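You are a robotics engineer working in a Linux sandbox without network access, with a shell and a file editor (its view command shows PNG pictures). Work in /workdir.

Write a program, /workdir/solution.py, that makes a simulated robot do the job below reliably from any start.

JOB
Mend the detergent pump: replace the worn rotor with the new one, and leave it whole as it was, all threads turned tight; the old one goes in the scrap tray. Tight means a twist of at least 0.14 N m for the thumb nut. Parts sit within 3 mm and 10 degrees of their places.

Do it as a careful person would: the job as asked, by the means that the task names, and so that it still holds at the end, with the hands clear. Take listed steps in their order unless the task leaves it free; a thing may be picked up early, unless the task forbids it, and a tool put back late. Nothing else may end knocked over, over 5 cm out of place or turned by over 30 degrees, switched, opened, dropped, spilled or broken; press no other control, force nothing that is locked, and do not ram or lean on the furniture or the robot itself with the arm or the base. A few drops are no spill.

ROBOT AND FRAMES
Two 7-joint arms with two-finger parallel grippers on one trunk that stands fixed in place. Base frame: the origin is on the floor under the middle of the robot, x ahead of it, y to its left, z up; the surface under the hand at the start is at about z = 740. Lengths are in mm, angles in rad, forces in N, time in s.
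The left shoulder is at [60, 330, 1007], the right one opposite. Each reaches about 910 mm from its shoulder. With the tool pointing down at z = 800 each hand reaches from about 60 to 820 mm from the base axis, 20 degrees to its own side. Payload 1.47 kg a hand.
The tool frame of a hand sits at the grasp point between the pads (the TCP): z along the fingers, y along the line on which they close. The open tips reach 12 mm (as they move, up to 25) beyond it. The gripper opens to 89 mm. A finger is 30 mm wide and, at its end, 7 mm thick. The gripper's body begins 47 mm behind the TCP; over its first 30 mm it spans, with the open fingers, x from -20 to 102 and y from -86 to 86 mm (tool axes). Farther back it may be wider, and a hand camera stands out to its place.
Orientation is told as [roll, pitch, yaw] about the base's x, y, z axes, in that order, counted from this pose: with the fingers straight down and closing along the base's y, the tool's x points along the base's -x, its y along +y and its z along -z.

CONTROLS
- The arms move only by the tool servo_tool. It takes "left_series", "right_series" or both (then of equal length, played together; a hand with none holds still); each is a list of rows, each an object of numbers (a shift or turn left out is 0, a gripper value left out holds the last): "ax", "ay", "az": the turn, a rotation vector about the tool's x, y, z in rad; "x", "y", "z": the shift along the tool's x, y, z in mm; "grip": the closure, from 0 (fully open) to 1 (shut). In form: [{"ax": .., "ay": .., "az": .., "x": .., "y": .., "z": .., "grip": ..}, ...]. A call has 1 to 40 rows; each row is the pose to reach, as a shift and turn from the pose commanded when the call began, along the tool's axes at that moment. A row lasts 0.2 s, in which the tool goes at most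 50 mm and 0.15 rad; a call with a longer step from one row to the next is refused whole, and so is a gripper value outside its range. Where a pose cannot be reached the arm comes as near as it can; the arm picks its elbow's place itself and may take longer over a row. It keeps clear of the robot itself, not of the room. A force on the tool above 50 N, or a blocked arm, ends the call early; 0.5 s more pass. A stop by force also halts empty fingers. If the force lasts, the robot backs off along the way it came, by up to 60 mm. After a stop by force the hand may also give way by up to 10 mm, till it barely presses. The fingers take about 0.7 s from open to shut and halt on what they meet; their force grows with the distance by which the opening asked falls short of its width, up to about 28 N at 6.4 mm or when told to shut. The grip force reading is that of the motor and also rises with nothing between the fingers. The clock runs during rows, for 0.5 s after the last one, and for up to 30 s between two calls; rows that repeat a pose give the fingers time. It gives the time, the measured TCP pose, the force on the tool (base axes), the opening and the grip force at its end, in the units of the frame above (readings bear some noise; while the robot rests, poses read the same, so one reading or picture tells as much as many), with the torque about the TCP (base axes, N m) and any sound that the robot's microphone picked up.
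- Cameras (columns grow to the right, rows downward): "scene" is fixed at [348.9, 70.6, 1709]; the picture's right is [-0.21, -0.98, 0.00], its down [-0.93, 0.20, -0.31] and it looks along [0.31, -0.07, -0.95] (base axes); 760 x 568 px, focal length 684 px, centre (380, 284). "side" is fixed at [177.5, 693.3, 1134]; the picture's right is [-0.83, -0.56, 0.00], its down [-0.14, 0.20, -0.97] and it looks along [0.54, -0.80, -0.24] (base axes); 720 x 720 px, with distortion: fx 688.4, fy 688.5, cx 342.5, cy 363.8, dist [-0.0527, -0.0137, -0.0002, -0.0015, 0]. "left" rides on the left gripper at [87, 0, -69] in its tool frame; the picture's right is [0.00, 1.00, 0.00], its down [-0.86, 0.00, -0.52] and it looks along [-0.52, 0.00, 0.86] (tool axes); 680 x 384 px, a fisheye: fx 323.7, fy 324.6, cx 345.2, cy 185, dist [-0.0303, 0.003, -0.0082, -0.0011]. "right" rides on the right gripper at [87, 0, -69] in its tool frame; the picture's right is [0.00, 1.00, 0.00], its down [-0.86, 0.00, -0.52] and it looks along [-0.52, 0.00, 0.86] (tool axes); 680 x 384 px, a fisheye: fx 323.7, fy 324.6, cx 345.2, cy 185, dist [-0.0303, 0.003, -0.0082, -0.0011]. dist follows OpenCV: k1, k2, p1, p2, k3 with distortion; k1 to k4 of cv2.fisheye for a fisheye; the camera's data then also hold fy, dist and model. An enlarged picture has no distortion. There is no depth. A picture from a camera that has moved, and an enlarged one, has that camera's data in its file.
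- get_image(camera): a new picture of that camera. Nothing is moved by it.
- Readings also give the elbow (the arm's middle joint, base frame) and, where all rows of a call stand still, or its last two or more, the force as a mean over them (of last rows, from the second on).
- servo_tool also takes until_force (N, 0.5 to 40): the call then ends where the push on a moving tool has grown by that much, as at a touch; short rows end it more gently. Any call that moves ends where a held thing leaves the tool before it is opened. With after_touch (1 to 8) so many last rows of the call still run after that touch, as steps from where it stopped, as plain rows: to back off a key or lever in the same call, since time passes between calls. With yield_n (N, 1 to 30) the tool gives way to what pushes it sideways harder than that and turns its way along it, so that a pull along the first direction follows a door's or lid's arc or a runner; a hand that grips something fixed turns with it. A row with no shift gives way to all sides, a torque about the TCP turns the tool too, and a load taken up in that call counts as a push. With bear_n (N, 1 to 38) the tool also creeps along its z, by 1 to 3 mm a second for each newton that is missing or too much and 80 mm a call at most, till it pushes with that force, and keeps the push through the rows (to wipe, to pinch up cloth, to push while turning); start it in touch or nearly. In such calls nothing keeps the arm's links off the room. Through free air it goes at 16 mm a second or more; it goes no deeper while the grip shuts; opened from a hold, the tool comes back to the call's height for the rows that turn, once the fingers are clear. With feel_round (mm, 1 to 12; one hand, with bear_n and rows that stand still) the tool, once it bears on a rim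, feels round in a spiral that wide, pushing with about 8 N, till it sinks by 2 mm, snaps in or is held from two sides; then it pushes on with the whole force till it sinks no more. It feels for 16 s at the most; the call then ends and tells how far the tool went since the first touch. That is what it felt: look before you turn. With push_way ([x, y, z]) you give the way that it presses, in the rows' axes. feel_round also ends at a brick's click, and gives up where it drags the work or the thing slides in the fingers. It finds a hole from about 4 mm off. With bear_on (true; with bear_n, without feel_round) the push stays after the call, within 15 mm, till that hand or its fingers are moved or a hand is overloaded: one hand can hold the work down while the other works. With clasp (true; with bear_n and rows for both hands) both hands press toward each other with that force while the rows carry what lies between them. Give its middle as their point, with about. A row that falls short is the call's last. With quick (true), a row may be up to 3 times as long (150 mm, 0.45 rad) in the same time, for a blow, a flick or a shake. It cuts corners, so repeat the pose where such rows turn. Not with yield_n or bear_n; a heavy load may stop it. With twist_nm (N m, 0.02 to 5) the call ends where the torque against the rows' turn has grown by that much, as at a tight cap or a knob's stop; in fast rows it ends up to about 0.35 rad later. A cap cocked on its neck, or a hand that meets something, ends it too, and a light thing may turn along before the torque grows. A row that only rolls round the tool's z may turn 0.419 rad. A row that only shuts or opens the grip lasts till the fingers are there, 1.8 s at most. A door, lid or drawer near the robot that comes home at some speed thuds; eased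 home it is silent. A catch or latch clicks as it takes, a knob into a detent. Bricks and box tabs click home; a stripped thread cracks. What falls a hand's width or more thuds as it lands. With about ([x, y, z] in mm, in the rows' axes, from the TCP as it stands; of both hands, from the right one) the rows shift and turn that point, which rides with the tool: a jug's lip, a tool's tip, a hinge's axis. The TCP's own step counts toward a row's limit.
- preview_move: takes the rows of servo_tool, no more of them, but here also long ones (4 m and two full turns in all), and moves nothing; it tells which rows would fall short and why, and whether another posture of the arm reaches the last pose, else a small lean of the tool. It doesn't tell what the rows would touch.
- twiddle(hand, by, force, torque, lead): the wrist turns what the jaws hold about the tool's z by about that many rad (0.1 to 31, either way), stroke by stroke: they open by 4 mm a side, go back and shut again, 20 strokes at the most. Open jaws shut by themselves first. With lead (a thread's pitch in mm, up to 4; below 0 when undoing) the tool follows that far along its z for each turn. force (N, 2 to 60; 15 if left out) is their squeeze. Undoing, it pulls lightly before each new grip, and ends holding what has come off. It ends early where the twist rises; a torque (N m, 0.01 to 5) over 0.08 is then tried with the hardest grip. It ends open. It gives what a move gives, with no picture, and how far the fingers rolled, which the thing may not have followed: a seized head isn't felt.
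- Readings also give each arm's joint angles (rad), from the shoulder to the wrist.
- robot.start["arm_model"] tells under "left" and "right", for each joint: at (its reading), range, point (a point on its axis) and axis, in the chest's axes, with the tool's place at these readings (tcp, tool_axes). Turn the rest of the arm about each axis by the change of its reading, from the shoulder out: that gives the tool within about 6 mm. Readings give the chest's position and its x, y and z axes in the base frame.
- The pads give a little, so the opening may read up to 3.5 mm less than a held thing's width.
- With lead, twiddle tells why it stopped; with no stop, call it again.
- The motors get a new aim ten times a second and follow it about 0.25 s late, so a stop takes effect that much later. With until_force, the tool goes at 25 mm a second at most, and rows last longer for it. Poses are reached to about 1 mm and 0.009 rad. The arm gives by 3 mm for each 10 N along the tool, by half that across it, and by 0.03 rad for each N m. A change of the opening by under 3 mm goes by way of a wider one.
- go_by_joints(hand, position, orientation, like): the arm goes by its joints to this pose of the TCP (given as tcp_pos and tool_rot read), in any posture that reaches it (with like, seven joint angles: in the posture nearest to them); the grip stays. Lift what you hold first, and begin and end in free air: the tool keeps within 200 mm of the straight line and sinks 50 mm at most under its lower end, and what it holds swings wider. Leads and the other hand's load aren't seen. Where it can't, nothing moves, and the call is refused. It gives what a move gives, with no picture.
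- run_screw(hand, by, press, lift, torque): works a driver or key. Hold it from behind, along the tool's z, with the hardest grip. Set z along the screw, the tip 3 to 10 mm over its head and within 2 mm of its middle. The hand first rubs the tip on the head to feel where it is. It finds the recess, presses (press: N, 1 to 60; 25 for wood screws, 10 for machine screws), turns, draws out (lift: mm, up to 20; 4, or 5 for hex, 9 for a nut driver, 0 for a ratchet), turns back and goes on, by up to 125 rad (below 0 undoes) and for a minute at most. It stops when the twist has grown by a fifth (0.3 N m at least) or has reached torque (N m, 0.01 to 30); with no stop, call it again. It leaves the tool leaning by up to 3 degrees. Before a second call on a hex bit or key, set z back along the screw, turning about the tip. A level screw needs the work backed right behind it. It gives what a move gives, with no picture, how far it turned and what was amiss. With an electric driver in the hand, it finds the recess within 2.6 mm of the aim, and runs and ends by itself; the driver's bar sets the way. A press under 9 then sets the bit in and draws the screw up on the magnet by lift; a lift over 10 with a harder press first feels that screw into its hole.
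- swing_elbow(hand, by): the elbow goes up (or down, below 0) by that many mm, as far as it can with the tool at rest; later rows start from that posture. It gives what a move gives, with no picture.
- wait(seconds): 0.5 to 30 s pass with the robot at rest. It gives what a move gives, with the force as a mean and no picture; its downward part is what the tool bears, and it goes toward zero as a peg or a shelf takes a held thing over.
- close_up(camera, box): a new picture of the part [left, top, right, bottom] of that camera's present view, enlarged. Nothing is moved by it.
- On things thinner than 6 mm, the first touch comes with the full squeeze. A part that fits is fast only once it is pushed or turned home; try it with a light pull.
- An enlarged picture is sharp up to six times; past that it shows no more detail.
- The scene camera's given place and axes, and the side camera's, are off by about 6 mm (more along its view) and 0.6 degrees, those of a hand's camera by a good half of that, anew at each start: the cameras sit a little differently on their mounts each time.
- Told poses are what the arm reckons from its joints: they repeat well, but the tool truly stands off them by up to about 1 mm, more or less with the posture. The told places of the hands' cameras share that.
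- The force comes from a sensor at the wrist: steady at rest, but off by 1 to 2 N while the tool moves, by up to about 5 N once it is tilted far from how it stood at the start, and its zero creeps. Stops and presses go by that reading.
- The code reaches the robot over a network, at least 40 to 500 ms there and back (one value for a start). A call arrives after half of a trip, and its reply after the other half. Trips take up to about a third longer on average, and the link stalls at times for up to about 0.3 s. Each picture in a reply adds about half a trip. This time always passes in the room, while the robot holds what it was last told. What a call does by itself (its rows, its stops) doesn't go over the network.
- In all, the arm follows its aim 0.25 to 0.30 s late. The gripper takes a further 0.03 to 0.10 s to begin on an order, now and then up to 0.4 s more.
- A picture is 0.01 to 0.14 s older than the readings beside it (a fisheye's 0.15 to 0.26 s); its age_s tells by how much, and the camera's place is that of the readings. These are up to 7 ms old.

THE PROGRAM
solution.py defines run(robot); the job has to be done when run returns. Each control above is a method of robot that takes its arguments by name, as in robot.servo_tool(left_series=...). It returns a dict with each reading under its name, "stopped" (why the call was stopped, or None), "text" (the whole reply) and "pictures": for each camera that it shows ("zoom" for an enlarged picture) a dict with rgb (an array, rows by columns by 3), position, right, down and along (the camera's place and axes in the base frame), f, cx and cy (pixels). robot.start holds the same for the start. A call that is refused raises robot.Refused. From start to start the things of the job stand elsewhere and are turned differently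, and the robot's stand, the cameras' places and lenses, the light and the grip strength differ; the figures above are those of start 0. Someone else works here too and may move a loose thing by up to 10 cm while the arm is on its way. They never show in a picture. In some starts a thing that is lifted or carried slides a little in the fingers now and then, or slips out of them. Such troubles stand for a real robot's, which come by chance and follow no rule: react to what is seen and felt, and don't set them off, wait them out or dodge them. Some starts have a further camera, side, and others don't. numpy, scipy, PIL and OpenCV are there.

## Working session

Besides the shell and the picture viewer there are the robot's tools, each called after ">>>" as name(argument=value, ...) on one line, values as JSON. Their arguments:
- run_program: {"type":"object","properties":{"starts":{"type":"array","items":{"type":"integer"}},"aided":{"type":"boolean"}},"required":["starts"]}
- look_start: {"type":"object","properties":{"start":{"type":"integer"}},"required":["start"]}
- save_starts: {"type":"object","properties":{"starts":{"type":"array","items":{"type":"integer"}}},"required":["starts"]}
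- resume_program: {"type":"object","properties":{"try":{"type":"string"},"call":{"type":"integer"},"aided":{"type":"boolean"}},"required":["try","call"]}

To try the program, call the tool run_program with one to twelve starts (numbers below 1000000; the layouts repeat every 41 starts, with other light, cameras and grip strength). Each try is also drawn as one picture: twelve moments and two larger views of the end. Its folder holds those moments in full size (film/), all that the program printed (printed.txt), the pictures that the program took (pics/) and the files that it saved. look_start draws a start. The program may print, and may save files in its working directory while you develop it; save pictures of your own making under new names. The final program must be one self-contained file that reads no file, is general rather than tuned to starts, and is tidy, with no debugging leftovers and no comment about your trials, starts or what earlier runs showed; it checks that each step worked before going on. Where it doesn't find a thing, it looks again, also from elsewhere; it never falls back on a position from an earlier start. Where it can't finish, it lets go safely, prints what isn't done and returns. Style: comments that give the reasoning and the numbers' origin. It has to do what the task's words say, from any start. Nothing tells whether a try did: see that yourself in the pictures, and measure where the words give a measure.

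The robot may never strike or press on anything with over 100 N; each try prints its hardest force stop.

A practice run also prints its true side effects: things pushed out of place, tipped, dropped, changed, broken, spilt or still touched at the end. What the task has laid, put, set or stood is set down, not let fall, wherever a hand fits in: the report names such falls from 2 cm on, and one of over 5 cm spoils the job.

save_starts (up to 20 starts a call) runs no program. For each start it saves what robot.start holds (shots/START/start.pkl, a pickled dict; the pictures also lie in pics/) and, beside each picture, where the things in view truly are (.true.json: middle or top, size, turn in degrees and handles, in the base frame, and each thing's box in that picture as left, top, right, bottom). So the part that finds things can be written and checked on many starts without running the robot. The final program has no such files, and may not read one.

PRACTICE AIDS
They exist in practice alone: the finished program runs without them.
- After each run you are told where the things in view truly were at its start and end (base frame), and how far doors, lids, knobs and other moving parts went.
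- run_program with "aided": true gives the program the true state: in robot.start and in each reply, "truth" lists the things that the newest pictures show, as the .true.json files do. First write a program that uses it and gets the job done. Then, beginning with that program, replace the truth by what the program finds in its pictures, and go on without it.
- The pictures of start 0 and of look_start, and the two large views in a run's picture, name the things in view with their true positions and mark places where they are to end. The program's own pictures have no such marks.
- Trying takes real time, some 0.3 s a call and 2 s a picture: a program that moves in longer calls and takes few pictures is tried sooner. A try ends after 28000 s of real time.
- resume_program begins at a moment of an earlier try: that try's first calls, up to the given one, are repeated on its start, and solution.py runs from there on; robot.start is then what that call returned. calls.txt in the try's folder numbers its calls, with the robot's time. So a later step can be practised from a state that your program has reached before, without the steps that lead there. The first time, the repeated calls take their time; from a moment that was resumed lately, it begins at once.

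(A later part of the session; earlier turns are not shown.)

View /workdir/out/a.png

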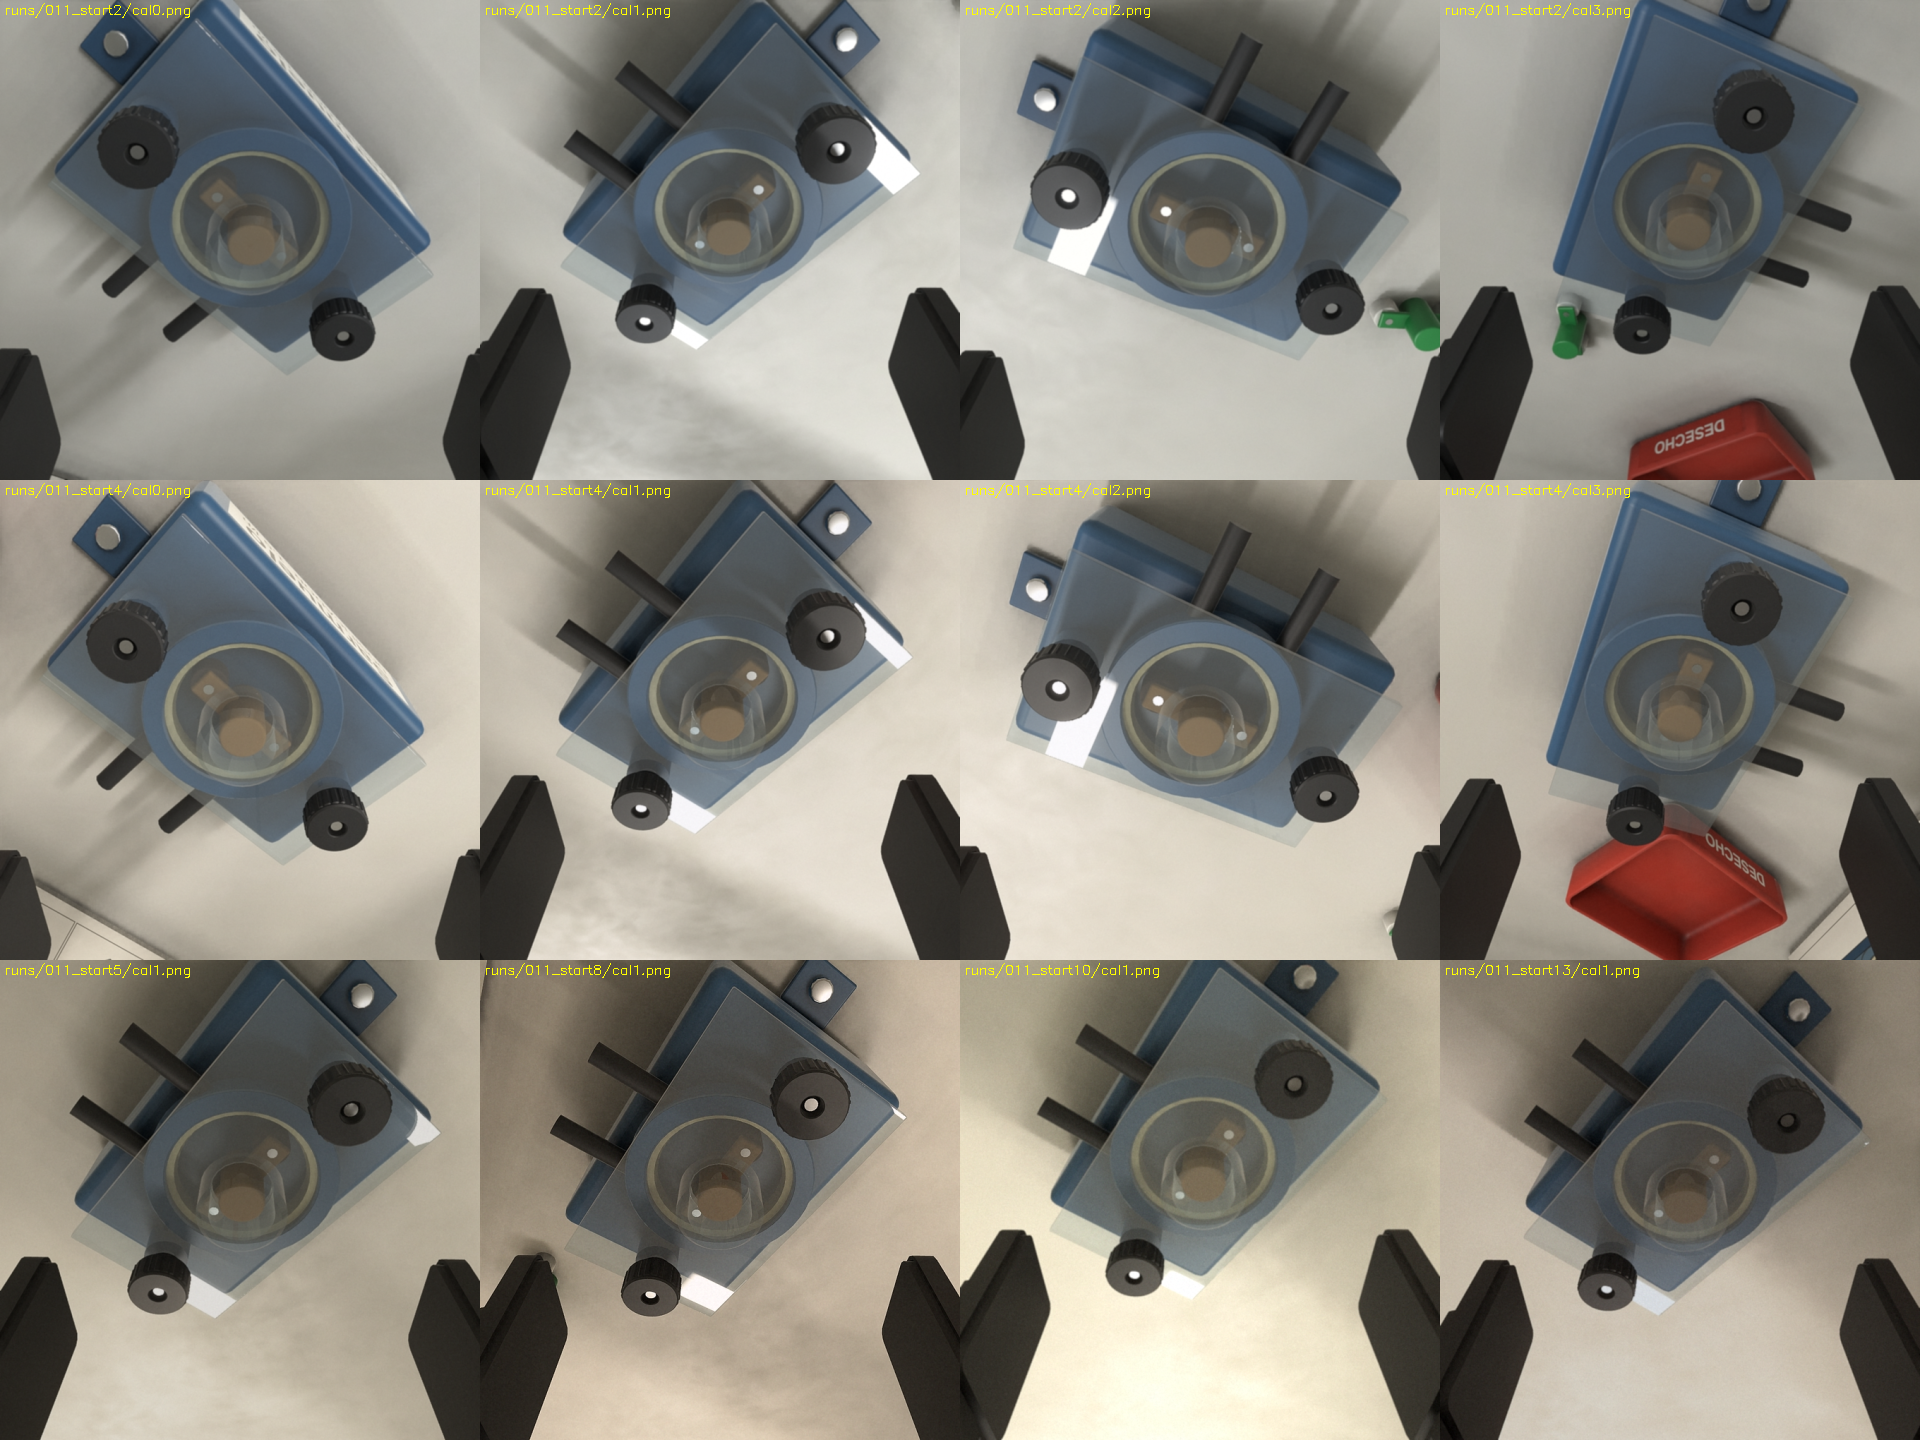

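```bash
cd /workdir && ls && ls dev runs && cat dev/base.py && cat dev/cam.py && cat dev/mont.py
```

```text
dev
out
pics
runs
shots
solution.py
start0
dev:
base.py
cam.py
mont.py
summ.py
x.py

runs:
002_start0
003_start0
004_start0
005_start0
006_start0
006_start6
007_start0
008_start0
009_start0
010_start0
011_start10
011_start11
011_start12
011_start13
011_start2
011_start3
011_start4
011_start5
011_start6
011_start7
011_start8
011_start9
import numpy as np, cv2, pickle
from scipy.spatial.transform import Rotation as Rot
DOWN=np.diag([-1.,1.,-1.]); PI=np.pi
def Rz(a): return Rot.from_rotvec([0,0,a]).as_matrix()
def wrap(a): return (a+PI)%(2*PI)-PI
def attitude(yaw,lean=(0,0)): return Rot.from_rotvec([lean[0],lean[1],0]).as_matrix()@Rz(yaw)@DOWN
def split(R):
    ax=np.cross([0,0,-1.],R[:,2]); s=np.linalg.norm(ax); lean=ax/s*np.arctan2(s,-R[2,2]) if s>1e-9 else np.zeros(3)
    Y=Rot.from_rotvec(lean).as_matrix().T@R@DOWN
    return np.arctan2(Y[1,0],Y[0,0]),lean[:2]
class Arm:
    def __init__(s,robot,side):
        s.r=robot; s.side=side; s.sh=np.array([60,330. if side=='left' else -330.]); s.take(robot.start if 'left_tcp_pos' in robot.start else robot.wait(seconds=0.5))
    def heading(s,p): return np.arctan2(p[1]-s.sh[1],p[0]-s.sh[0])
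    def take(s,rep):
        s.rep=rep; s.p=np.array(rep[s.side+'_tcp_pos'],float); s.R=Rot.from_euler('xyz',rep[s.side+'_tool_rot']).as_matrix()@DOWN
        s.w=rep[s.side+'_gripper_width']; s.f=np.array(rep[s.side+'_force']); s.m=np.array(rep[s.side+'_moment'])
        s.q=rep[s.side+'_joint angles']
        yaw,s.lean=split(s.R); near=s.heading(s.p)+PI+(s.q[6] if s.side=='left' else -s.q[6])
        s.yaw=near+wrap(yaw-near)
        return rep
    def rows(s,rows,**kw):
        return s.take(s.r.servo_tool(**{s.side+'_series':[{k:float(v) for k,v in r.items()} for r in rows]},**kw))
    def move(s,p=None,yaw=None,lean=None,step=40,astep=0.14,grip=None,hold=0,**kw):
        p=s.p.copy() if p is None else np.array(p,float)
        h=s.heading(p)
        yaw=s.yaw if yaw is None else h+(yaw-h)%(2*PI)
        lean=s.lean if lean is None else np.array(lean,float)
        while True:
            n=int(max(1,np.ceil(np.linalg.norm(p-s.p)/step),np.ceil((abs(yaw-s.yaw)+np.linalg.norm(lean-s.lean))/astep)))
            m=min(n,40-hold if abs(yaw-s.yaw)<2.8 else 20)
            rows=[]
            for i in list(range(1,m+1))+[m]*hold:
                u=i/n; a=s.R.T@(p-s.p)*u; b=Rot.from_matrix(s.R.T@attitude(s.yaw+(yaw-s.yaw)*u,s.lean+(lean-s.lean)*u)).as_rotvec()
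                row=dict(x=a[0],y=a[1],z=a[2],ax=b[0],ay=b[1],az=b[2])
                if grip is not None: row['grip']=grip
                rows.append(row)
            r=s.rows(rows,**kw)
            if m==n or r['stopped'] or 'short' in r['text']: 
                if 'short' in r['text']: extra(r)
                return r
    def fine(s,p,yaw,lean=(0,0),tol=0.4):
        s.move(p,yaw,lean,step=15)
        for i in range(4):
            if np.linalg.norm((s.p-p)[:2])<tol: break
            d=s.R.T@(np.array(p)-s.p)*0.6; s.rows([dict(x=d[0],y=d[1],z=d[2])])
    def down(s,d,force,step=1.,**kw):
        n=int(np.ceil(abs(d)/step)); return s.rows([dict(z=d*(i+1)/n) for i in range(n)],until_force=force,**kw)
    def grip(s,g): return s.rows([dict(grip=g)])
    def say(s,tag=''):
        r=s.rep
        print(tag,'t',r['t'],'p',s.p,'yaw %.3f'%s.yaw,'lean',s.lean.round(3),'w',s.w,'gf',r[s.side+'_gripper_force'],'F',s.f,'M',s.m,'stop',r['stopped'],flush=True)
    def zoom(s,P,half,name=None):
        T=s.R.T@(np.array(P,float)-s.p)-[87,0,-69]
        v=np.array([T[1],T@[-0.856,0,-0.517],T@[-0.517,0,0.856]]); rr=np.hypot(v[0],v[1]); th=np.arctan2(rr,v[2]); td=th*(1-0.0303*th*th)
        u=np.array([345.2,185])+324*td*v[:2]/max(rr,1e-9); hp=324*half/np.linalg.norm(T)
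        box=[int(max(0,u[0]-hp)),int(max(0,u[1]-hp)),int(min(680,u[0]+hp)),int(min(384,u[1]+hp))]
        r=s.r.close_up(camera=s.side,box=box)
        if name: keep(name,dict(r['pictures']['zoom'],tcp=s.p,R=s.R,w=s.w,truth=r.get('truth')))
        return r
def keep(name,pic):
    cv2.imwrite(name+'.png',pic['rgb'][...,::-1]); pickle.dump(pic,open(name+'.pkl','wb'))
def truth(rep,*names):
    for t in rep.get('truth',[]):
        if 'centre' in t and (not names or any(n in t['name'] for n in names)): print('    T',t['name'],t['centre'],'yaw',t['yaw'],'tilt',t['tilt'],t['foot_top_z'])
def extra(rep):
    print('    |',' | '.join(l for l in rep['text'].split('\n') if not l.startswith(('right_','chest','t:','left_'))))
import numpy as np, cv2
def project(pic,P):
    d=np.asarray(P,float)-pic['position']
    x,y,z=d@pic['right'],d@pic['down'],d@pic['along']
    m=pic.get('model')
    if m=='fisheye':
        r=np.maximum(np.hypot(x,y),1e-9); t=np.arctan2(r,z); k=pic['dist']; t2=t*t
        s=t*(1+t2*(k[0]+t2*(k[1]+t2*(k[2]+t2*k[3]))))/r; s=np.where(t<1.3,s,1e3)
        u,v=x*s,y*s
    else:
        z=np.maximum(z,1e-6); u,v=x/z,y/z
        if m=='radial':
            k=pic['dist']; r2=np.minimum(u*u+v*v,2); g=1+r2*(k[0]+r2*(k[1]+r2*k[4]))
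            u,v=u*g+2*k[2]*u*v+k[3]*(r2+2*u*u),v*g+k[2]*(r2+2*v*v)+2*k[3]*u*v
    return np.stack([pic['cx']+pic['f']*u,pic['cy']+pic.get('fy',pic['f'])*v],-1)
def ortho(pic,x0,x1,y0,y1,z,res):
    X,Y=np.meshgrid(np.arange(x1,x0,-res),np.arange(y1,y0,-res),indexing='ij')
    uv=project(pic,np.stack([X,Y,X*0+z],-1)).astype(np.float32)
    return cv2.remap(pic['rgb'],uv[...,0]-0.5,uv[...,1]-0.5,cv2.INTER_LINEAR)
import sys,cv2,numpy as np
out=sys.argv[1]; cols=int(sys.argv[2]); w=int(sys.argv[3]); fs=sys.argv[4:]
ims=[]
for f in fs:
    im=cv2.imread(f); h=int(im.shape[0]*w/im.shape[1]); im=cv2.resize(im,(w,h),interpolation=cv2.INTER_AREA if w<im.shape[1] else cv2.INTER_CUBIC)
    cv2.putText(im,'/'.join(f.split('/')[-3:])[-40:],(4,14),0,0.45,(0,255,255),1); ims.append(im)
H=max(i.shape[0] for i in ims)
ims=[np.pad(i,((0,H-i.shape[0]),(0,0),(0,0))) for i in ims]
while len(ims)%cols: ims.append(ims[0]*0)
cv2.imwrite(out,np.vstack([np.hstack(ims[i:i+cols]) for i in range(0,len(ims),cols)]))
```

```bash
cd /workdir && cat dev/x.py; cat dev/summ.py; ls runs/011_start2 runs/007_start0 runs/005_start0 | head -120; cat shots/0/pics/000_scene.true.json
```

```text
def T(rep,name):
    for t in rep.get('truth',[]):
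        if t['name']==name and 'centre' in t: return t
def run(robot):
    np.set_printoptions(suppress=True,precision=2)
    L=Arm(robot,'left'); V=(0,0)
    c=np.array(T(robot.start,'pump cover')['centre']); rot=T(robot.start,'new rotor')
    h=L.heading(c)
    L.move([c[0]-60,c[1],960],h+1.0,V)
    r=robot.get_image(camera='left'); keep('wide',dict(r['pictures']['left'],tcp=L.p,R=L.R,truth=r['truth']))
    for k,a in enumerate((1.0,2.5,3.8,5.3)):
        L.move([c[0],c[1],865 if k%2 else 890],h+a,V); L.zoom([c[0],c[1],805],72,'cal%d'%k)
    for k in range(3):
        P=np.array(rot['centre']); y=np.radians(rot['yaw']); hh=L.heading(P); y=hh+1.3+(y-hh-1.3)%PI
        L.move([P[0],P[1],865],y,V,grip=0.5); r=L.zoom(P,110,'hover%d'%k); rot=T(r,'new rotor') or rot; print('hover',rot['centre'],rot['yaw'])
        if np.linalg.norm(np.array(rot['centre'])-P)>2: continue
        L.move([P[0],P[1],800],y,V); r=L.zoom(P,50,'near%d'%k); rot=T(r,'new rotor') or rot; print('near',rot['centre'],rot['yaw'])
        if np.linalg.norm(np.array(rot['centre'])-P)>2: L.move([P[0],P[1],865]); continue
        break
    L.move([P[0],P[1],778],y,V,step=10); L.grip(1); L.say('shut')
    way=[[P[0],P[1],800],[P[0],P[1],870]]+[[c[0]-150,c[1],870],[c[0],c[1],870],[c[0]-100,c[1]+120,850],[c[0]-150,c[1],800]]*2
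    for k,w in enumerate(way):
        L.move(w,y+0.4*(k%3),V); rep=L.rep; r=L.zoom(L.p+L.R[:,2]*22,35,'held%d'%k); t=T(r,'new rotor')
        print(k,'t',rep['t'],'w',L.w,'gf',rep['left_gripper_force'],'stop',rep['stopped'],'in hand',None if t is None else (L.R.T@(t['centre']-L.p),round(np.degrees(wrap(np.radians(t['yaw'])-L.yaw))),t['tilt']),[l for l in rep['text'].split('\n') if not l.startswith(('right_','chest','t:','left_','left joints'))])
        if L.w<5:
            r=robot.get_image(camera='scene'); print('   fell',L.p,T(r,'new rotor')); 
            r=robot.get_image(camera='left'); keep('fell',dict(r['pictures']['left'],tcp=L.p,R=L.R,truth=r['truth'])); return
    L.move([L.p[0],L.p[1],790]); L.down(20,2); L.grip(0.5); L.move([L.p[0],L.p[1],870])
import json,pickle,sys,glob,os
import numpy as np, cv2
S=sorted(int(os.path.basename(p)) for p in glob.glob('shots/*'))
for s in S:
    d=pickle.load(open(f'shots/{s}/start.pkl','rb'))
    t=json.load(open(f'shots/{s}/pics/000_scene.true.json'))['things']
    print(s,list(d['pictures']),d['left_tcp_pos'],d['right_tcp_pos'],d['chest position'],d['pictures']['scene']['position'],d['pictures']['scene']['f'])
    for x in t:
        if 'centre' in x: print('     ',x['name'],x['centre'],x['size'],x['yaw'],x['foot_top_z'])
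runs/005_start0:
calls.txt
cover0.pkl
cover0.png
cover1.pkl
cover1.png
cover2.pkl
cover2.png
cover3.pkl
cover3.png
cover4.pkl
cover4.png
cover5.pkl
cover5.png
film
film.png
nut_down.pkl
nut_down.png
nut_table.pkl
nut_table.png
open0.pkl
open0.png
open1.pkl
open1.png
open2.pkl
open2.png
open3.pkl
open3.png
pics
printed.txt
shaft0.pkl
shaft0.png
shaft1.pkl
shaft1.png
solution.py

runs/007_start0:
calls.txt
cover_held.pkl
cover_held.png
cover_hover.pkl
cover_hover.png
cover_on.pkl
cover_on.png
film
film.png
new_between.pkl
new_between.png
new_held.pkl
new_held.png
new_in.pkl
new_in.png
new_table.pkl
new_table.png
nut_held.pkl
nut_held.png
nut_hover.pkl
nut_hover.png
pics
printed.txt
shaft_hover.pkl
shaft_hover.png
solution.py
worn_table.pkl
worn_table.png

runs/011_start2:
cal0.pkl
cal0.png
cal1.pkl
cal1.png
cal2.pkl
cal2.png
cal3.pkl
cal3.png
calls.txt
film
film.png
held0.pkl
held0.png
held1.pkl
held1.png
held2.pkl
held2.png
held3.pkl
held3.png
held4.pkl
held4.png
held5.pkl
held5.png
held6.pkl
held6.png
held7.pkl
held7.png
held8.pkl
held8.png
held9.pkl
held9.png
hover0.pkl
hover0.png
near0.pkl
near0.png
pics
printed.txt
solution.py
wide.pkl
wide.png
{"time_s": 0.0, "things": [{"name": "new rotor", "centre": [572.0, -35.0, 753.0], "size": [47.0, 16.0, 25.0], "yaw": -40.0, "tilt": 0, "foot_top_z": [740.0, 765.0], "box": [417, 321, 436, 351]}, {"name": "pump cover", "centre": [620.0, 110.0, 809.0], "size": [120.0, 72.0, 22.0], "yaw": -90.0, "tilt": 0, "foot_top_z": [798.0, 820.0], "box": [274, 283, 367, 349]}, {"name": "thumb nut", "centre": [620.0, 158.0, 810.0], "size": [22.0, 22.0, 16.0], "yaw": -90.0, "tilt": 0, "foot_top_z": [802.0, 818.0], "box": [276, 312, 294, 329]}, {"name": "thumb nut", "centre": [620.0, 62.0, 810.0], "size": [22.0, 22.0, 16.0], "yaw": -90.0, "tilt":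 0, "foot_top_z": [802.0, 818.0], "box": [345, 297, 362, 315]}, {"name": "worn rotor", "centre": [620.0, 110.0, 799.0], "size": [47.0, 16.0, 25.0], "yaw": -90.0, "tilt": 0, "foot_top_z": [786.0, 811.0], "box": [304, 308, 337, 325]}, {"name": "scrap tray", "top": [655.0, -158.0, 744.0], "size": [114.0, 94.0], "yaw": 175.0}, {"name": "scrap tray", "centre": [655.0, -158.0, 754.0], "size": [120.0, 100.0, 28.0], "yaw": 175.0, "tilt": 0, "foot_top_z": [740.0, 768.0], "box": [455, 221, 536, 307]}]}
```

```bash
cd /workdir && python dev/mont.py out/a.png 3 600 runs/005_start0/cover{0,2}.png runs/005_start0/open0.png runs/005_start0/shaft0.png runs/005_start0/nut_table.png runs/011_start2/cal0.png && python dev/mont.py out/b.png 4 480 runs/007_start0/{worn_table,new_table,new_between,new_held,shaft_hover,new_in,cover_held,cover_hover,cover_on,nut_held,nut_hover}.png
```

```text
(no output)
```

View /workdir/out/a.png

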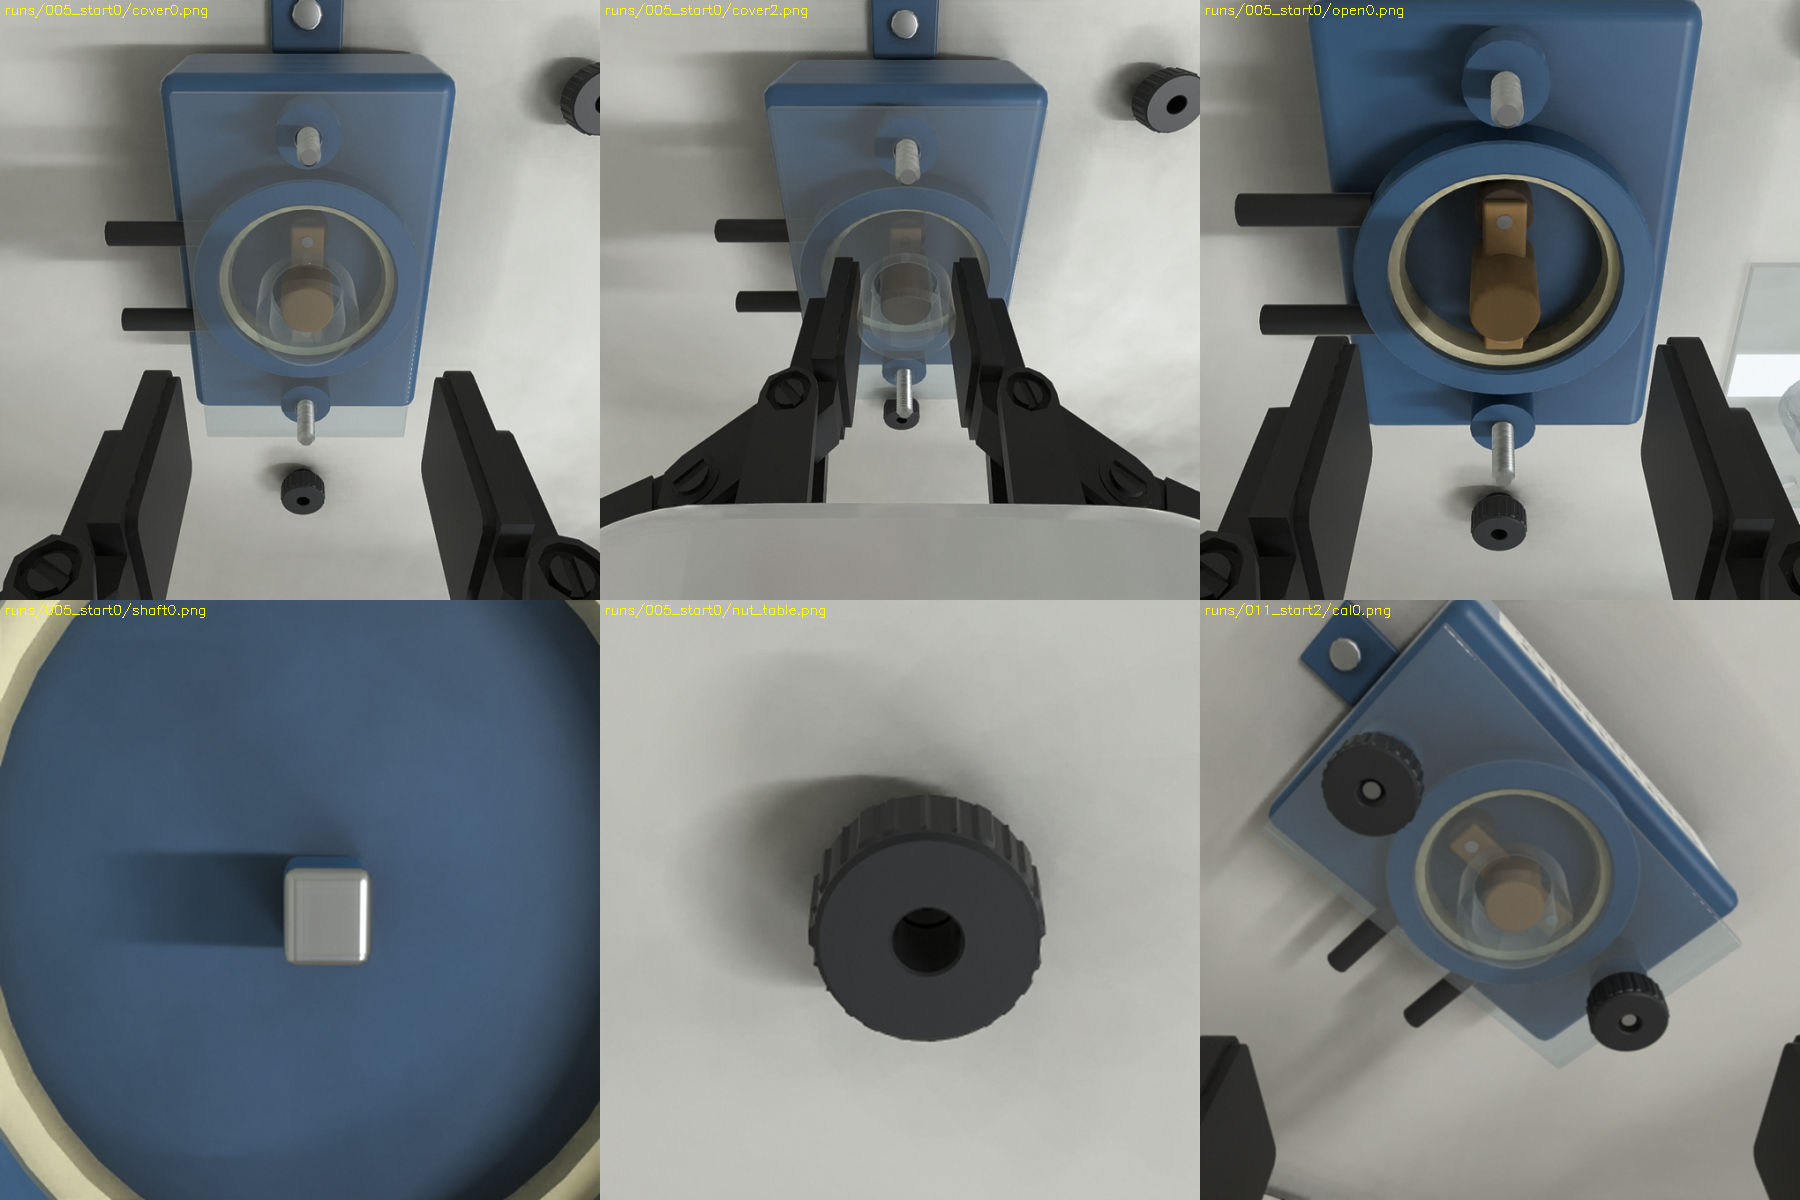

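View /workdir/out/b.png

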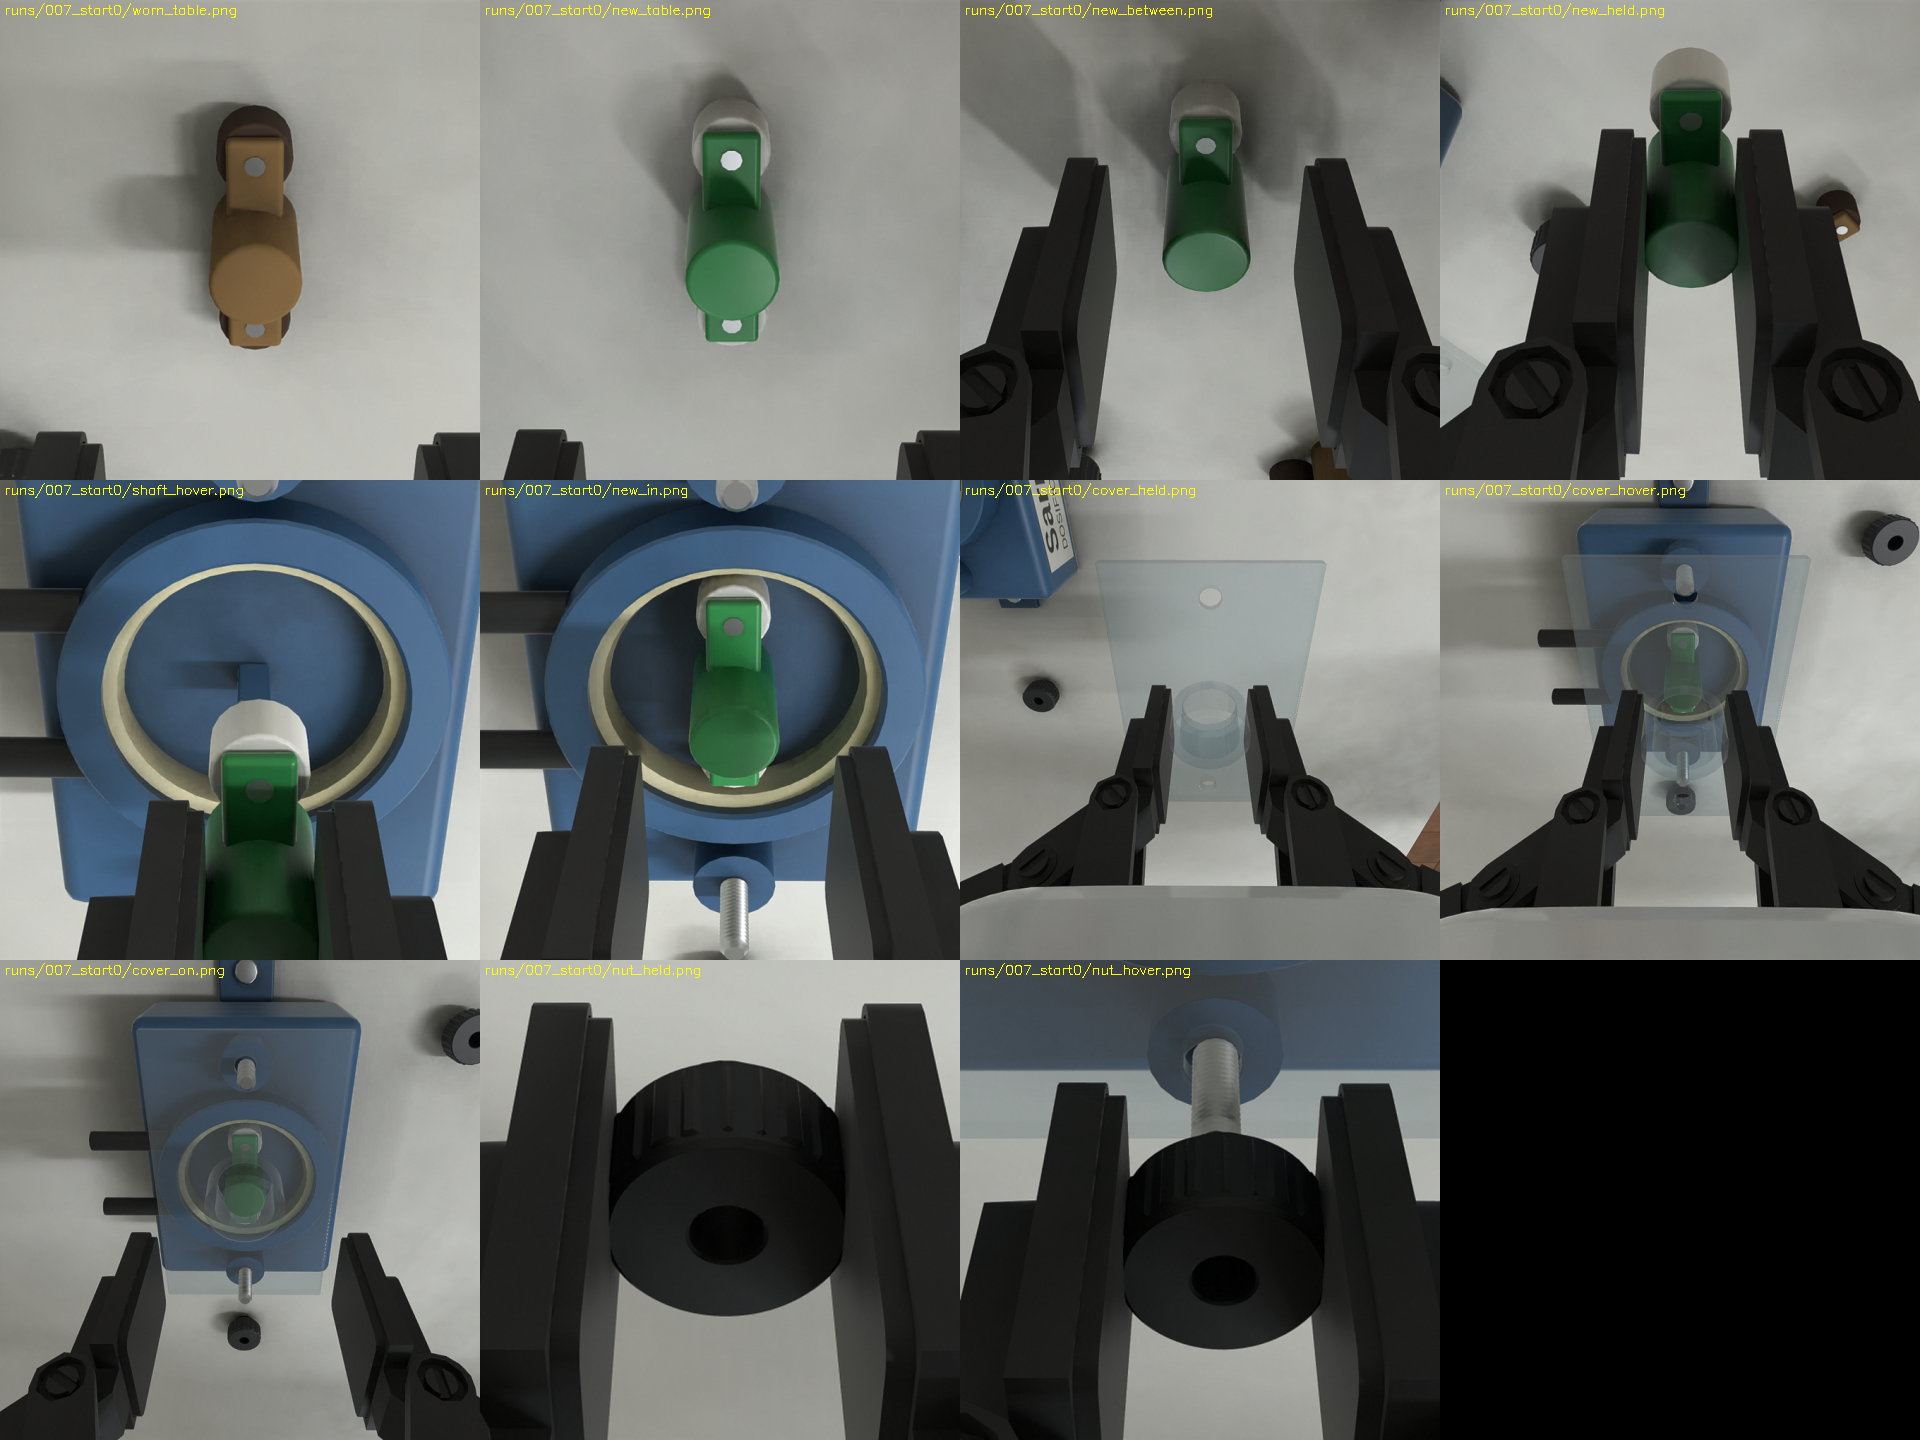

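```bash
cd /workdir && python dev/mont.py out/a.png 4 480 runs/011_start{3,4,5,6,7,8,9,11,12,13}/cal1.png runs/011_start{5,9}/cal2.png && python dev/mont.py out/b.png 4 480 shots/{0..15}/pics/000_scene.png
```

```text
(no output)
```

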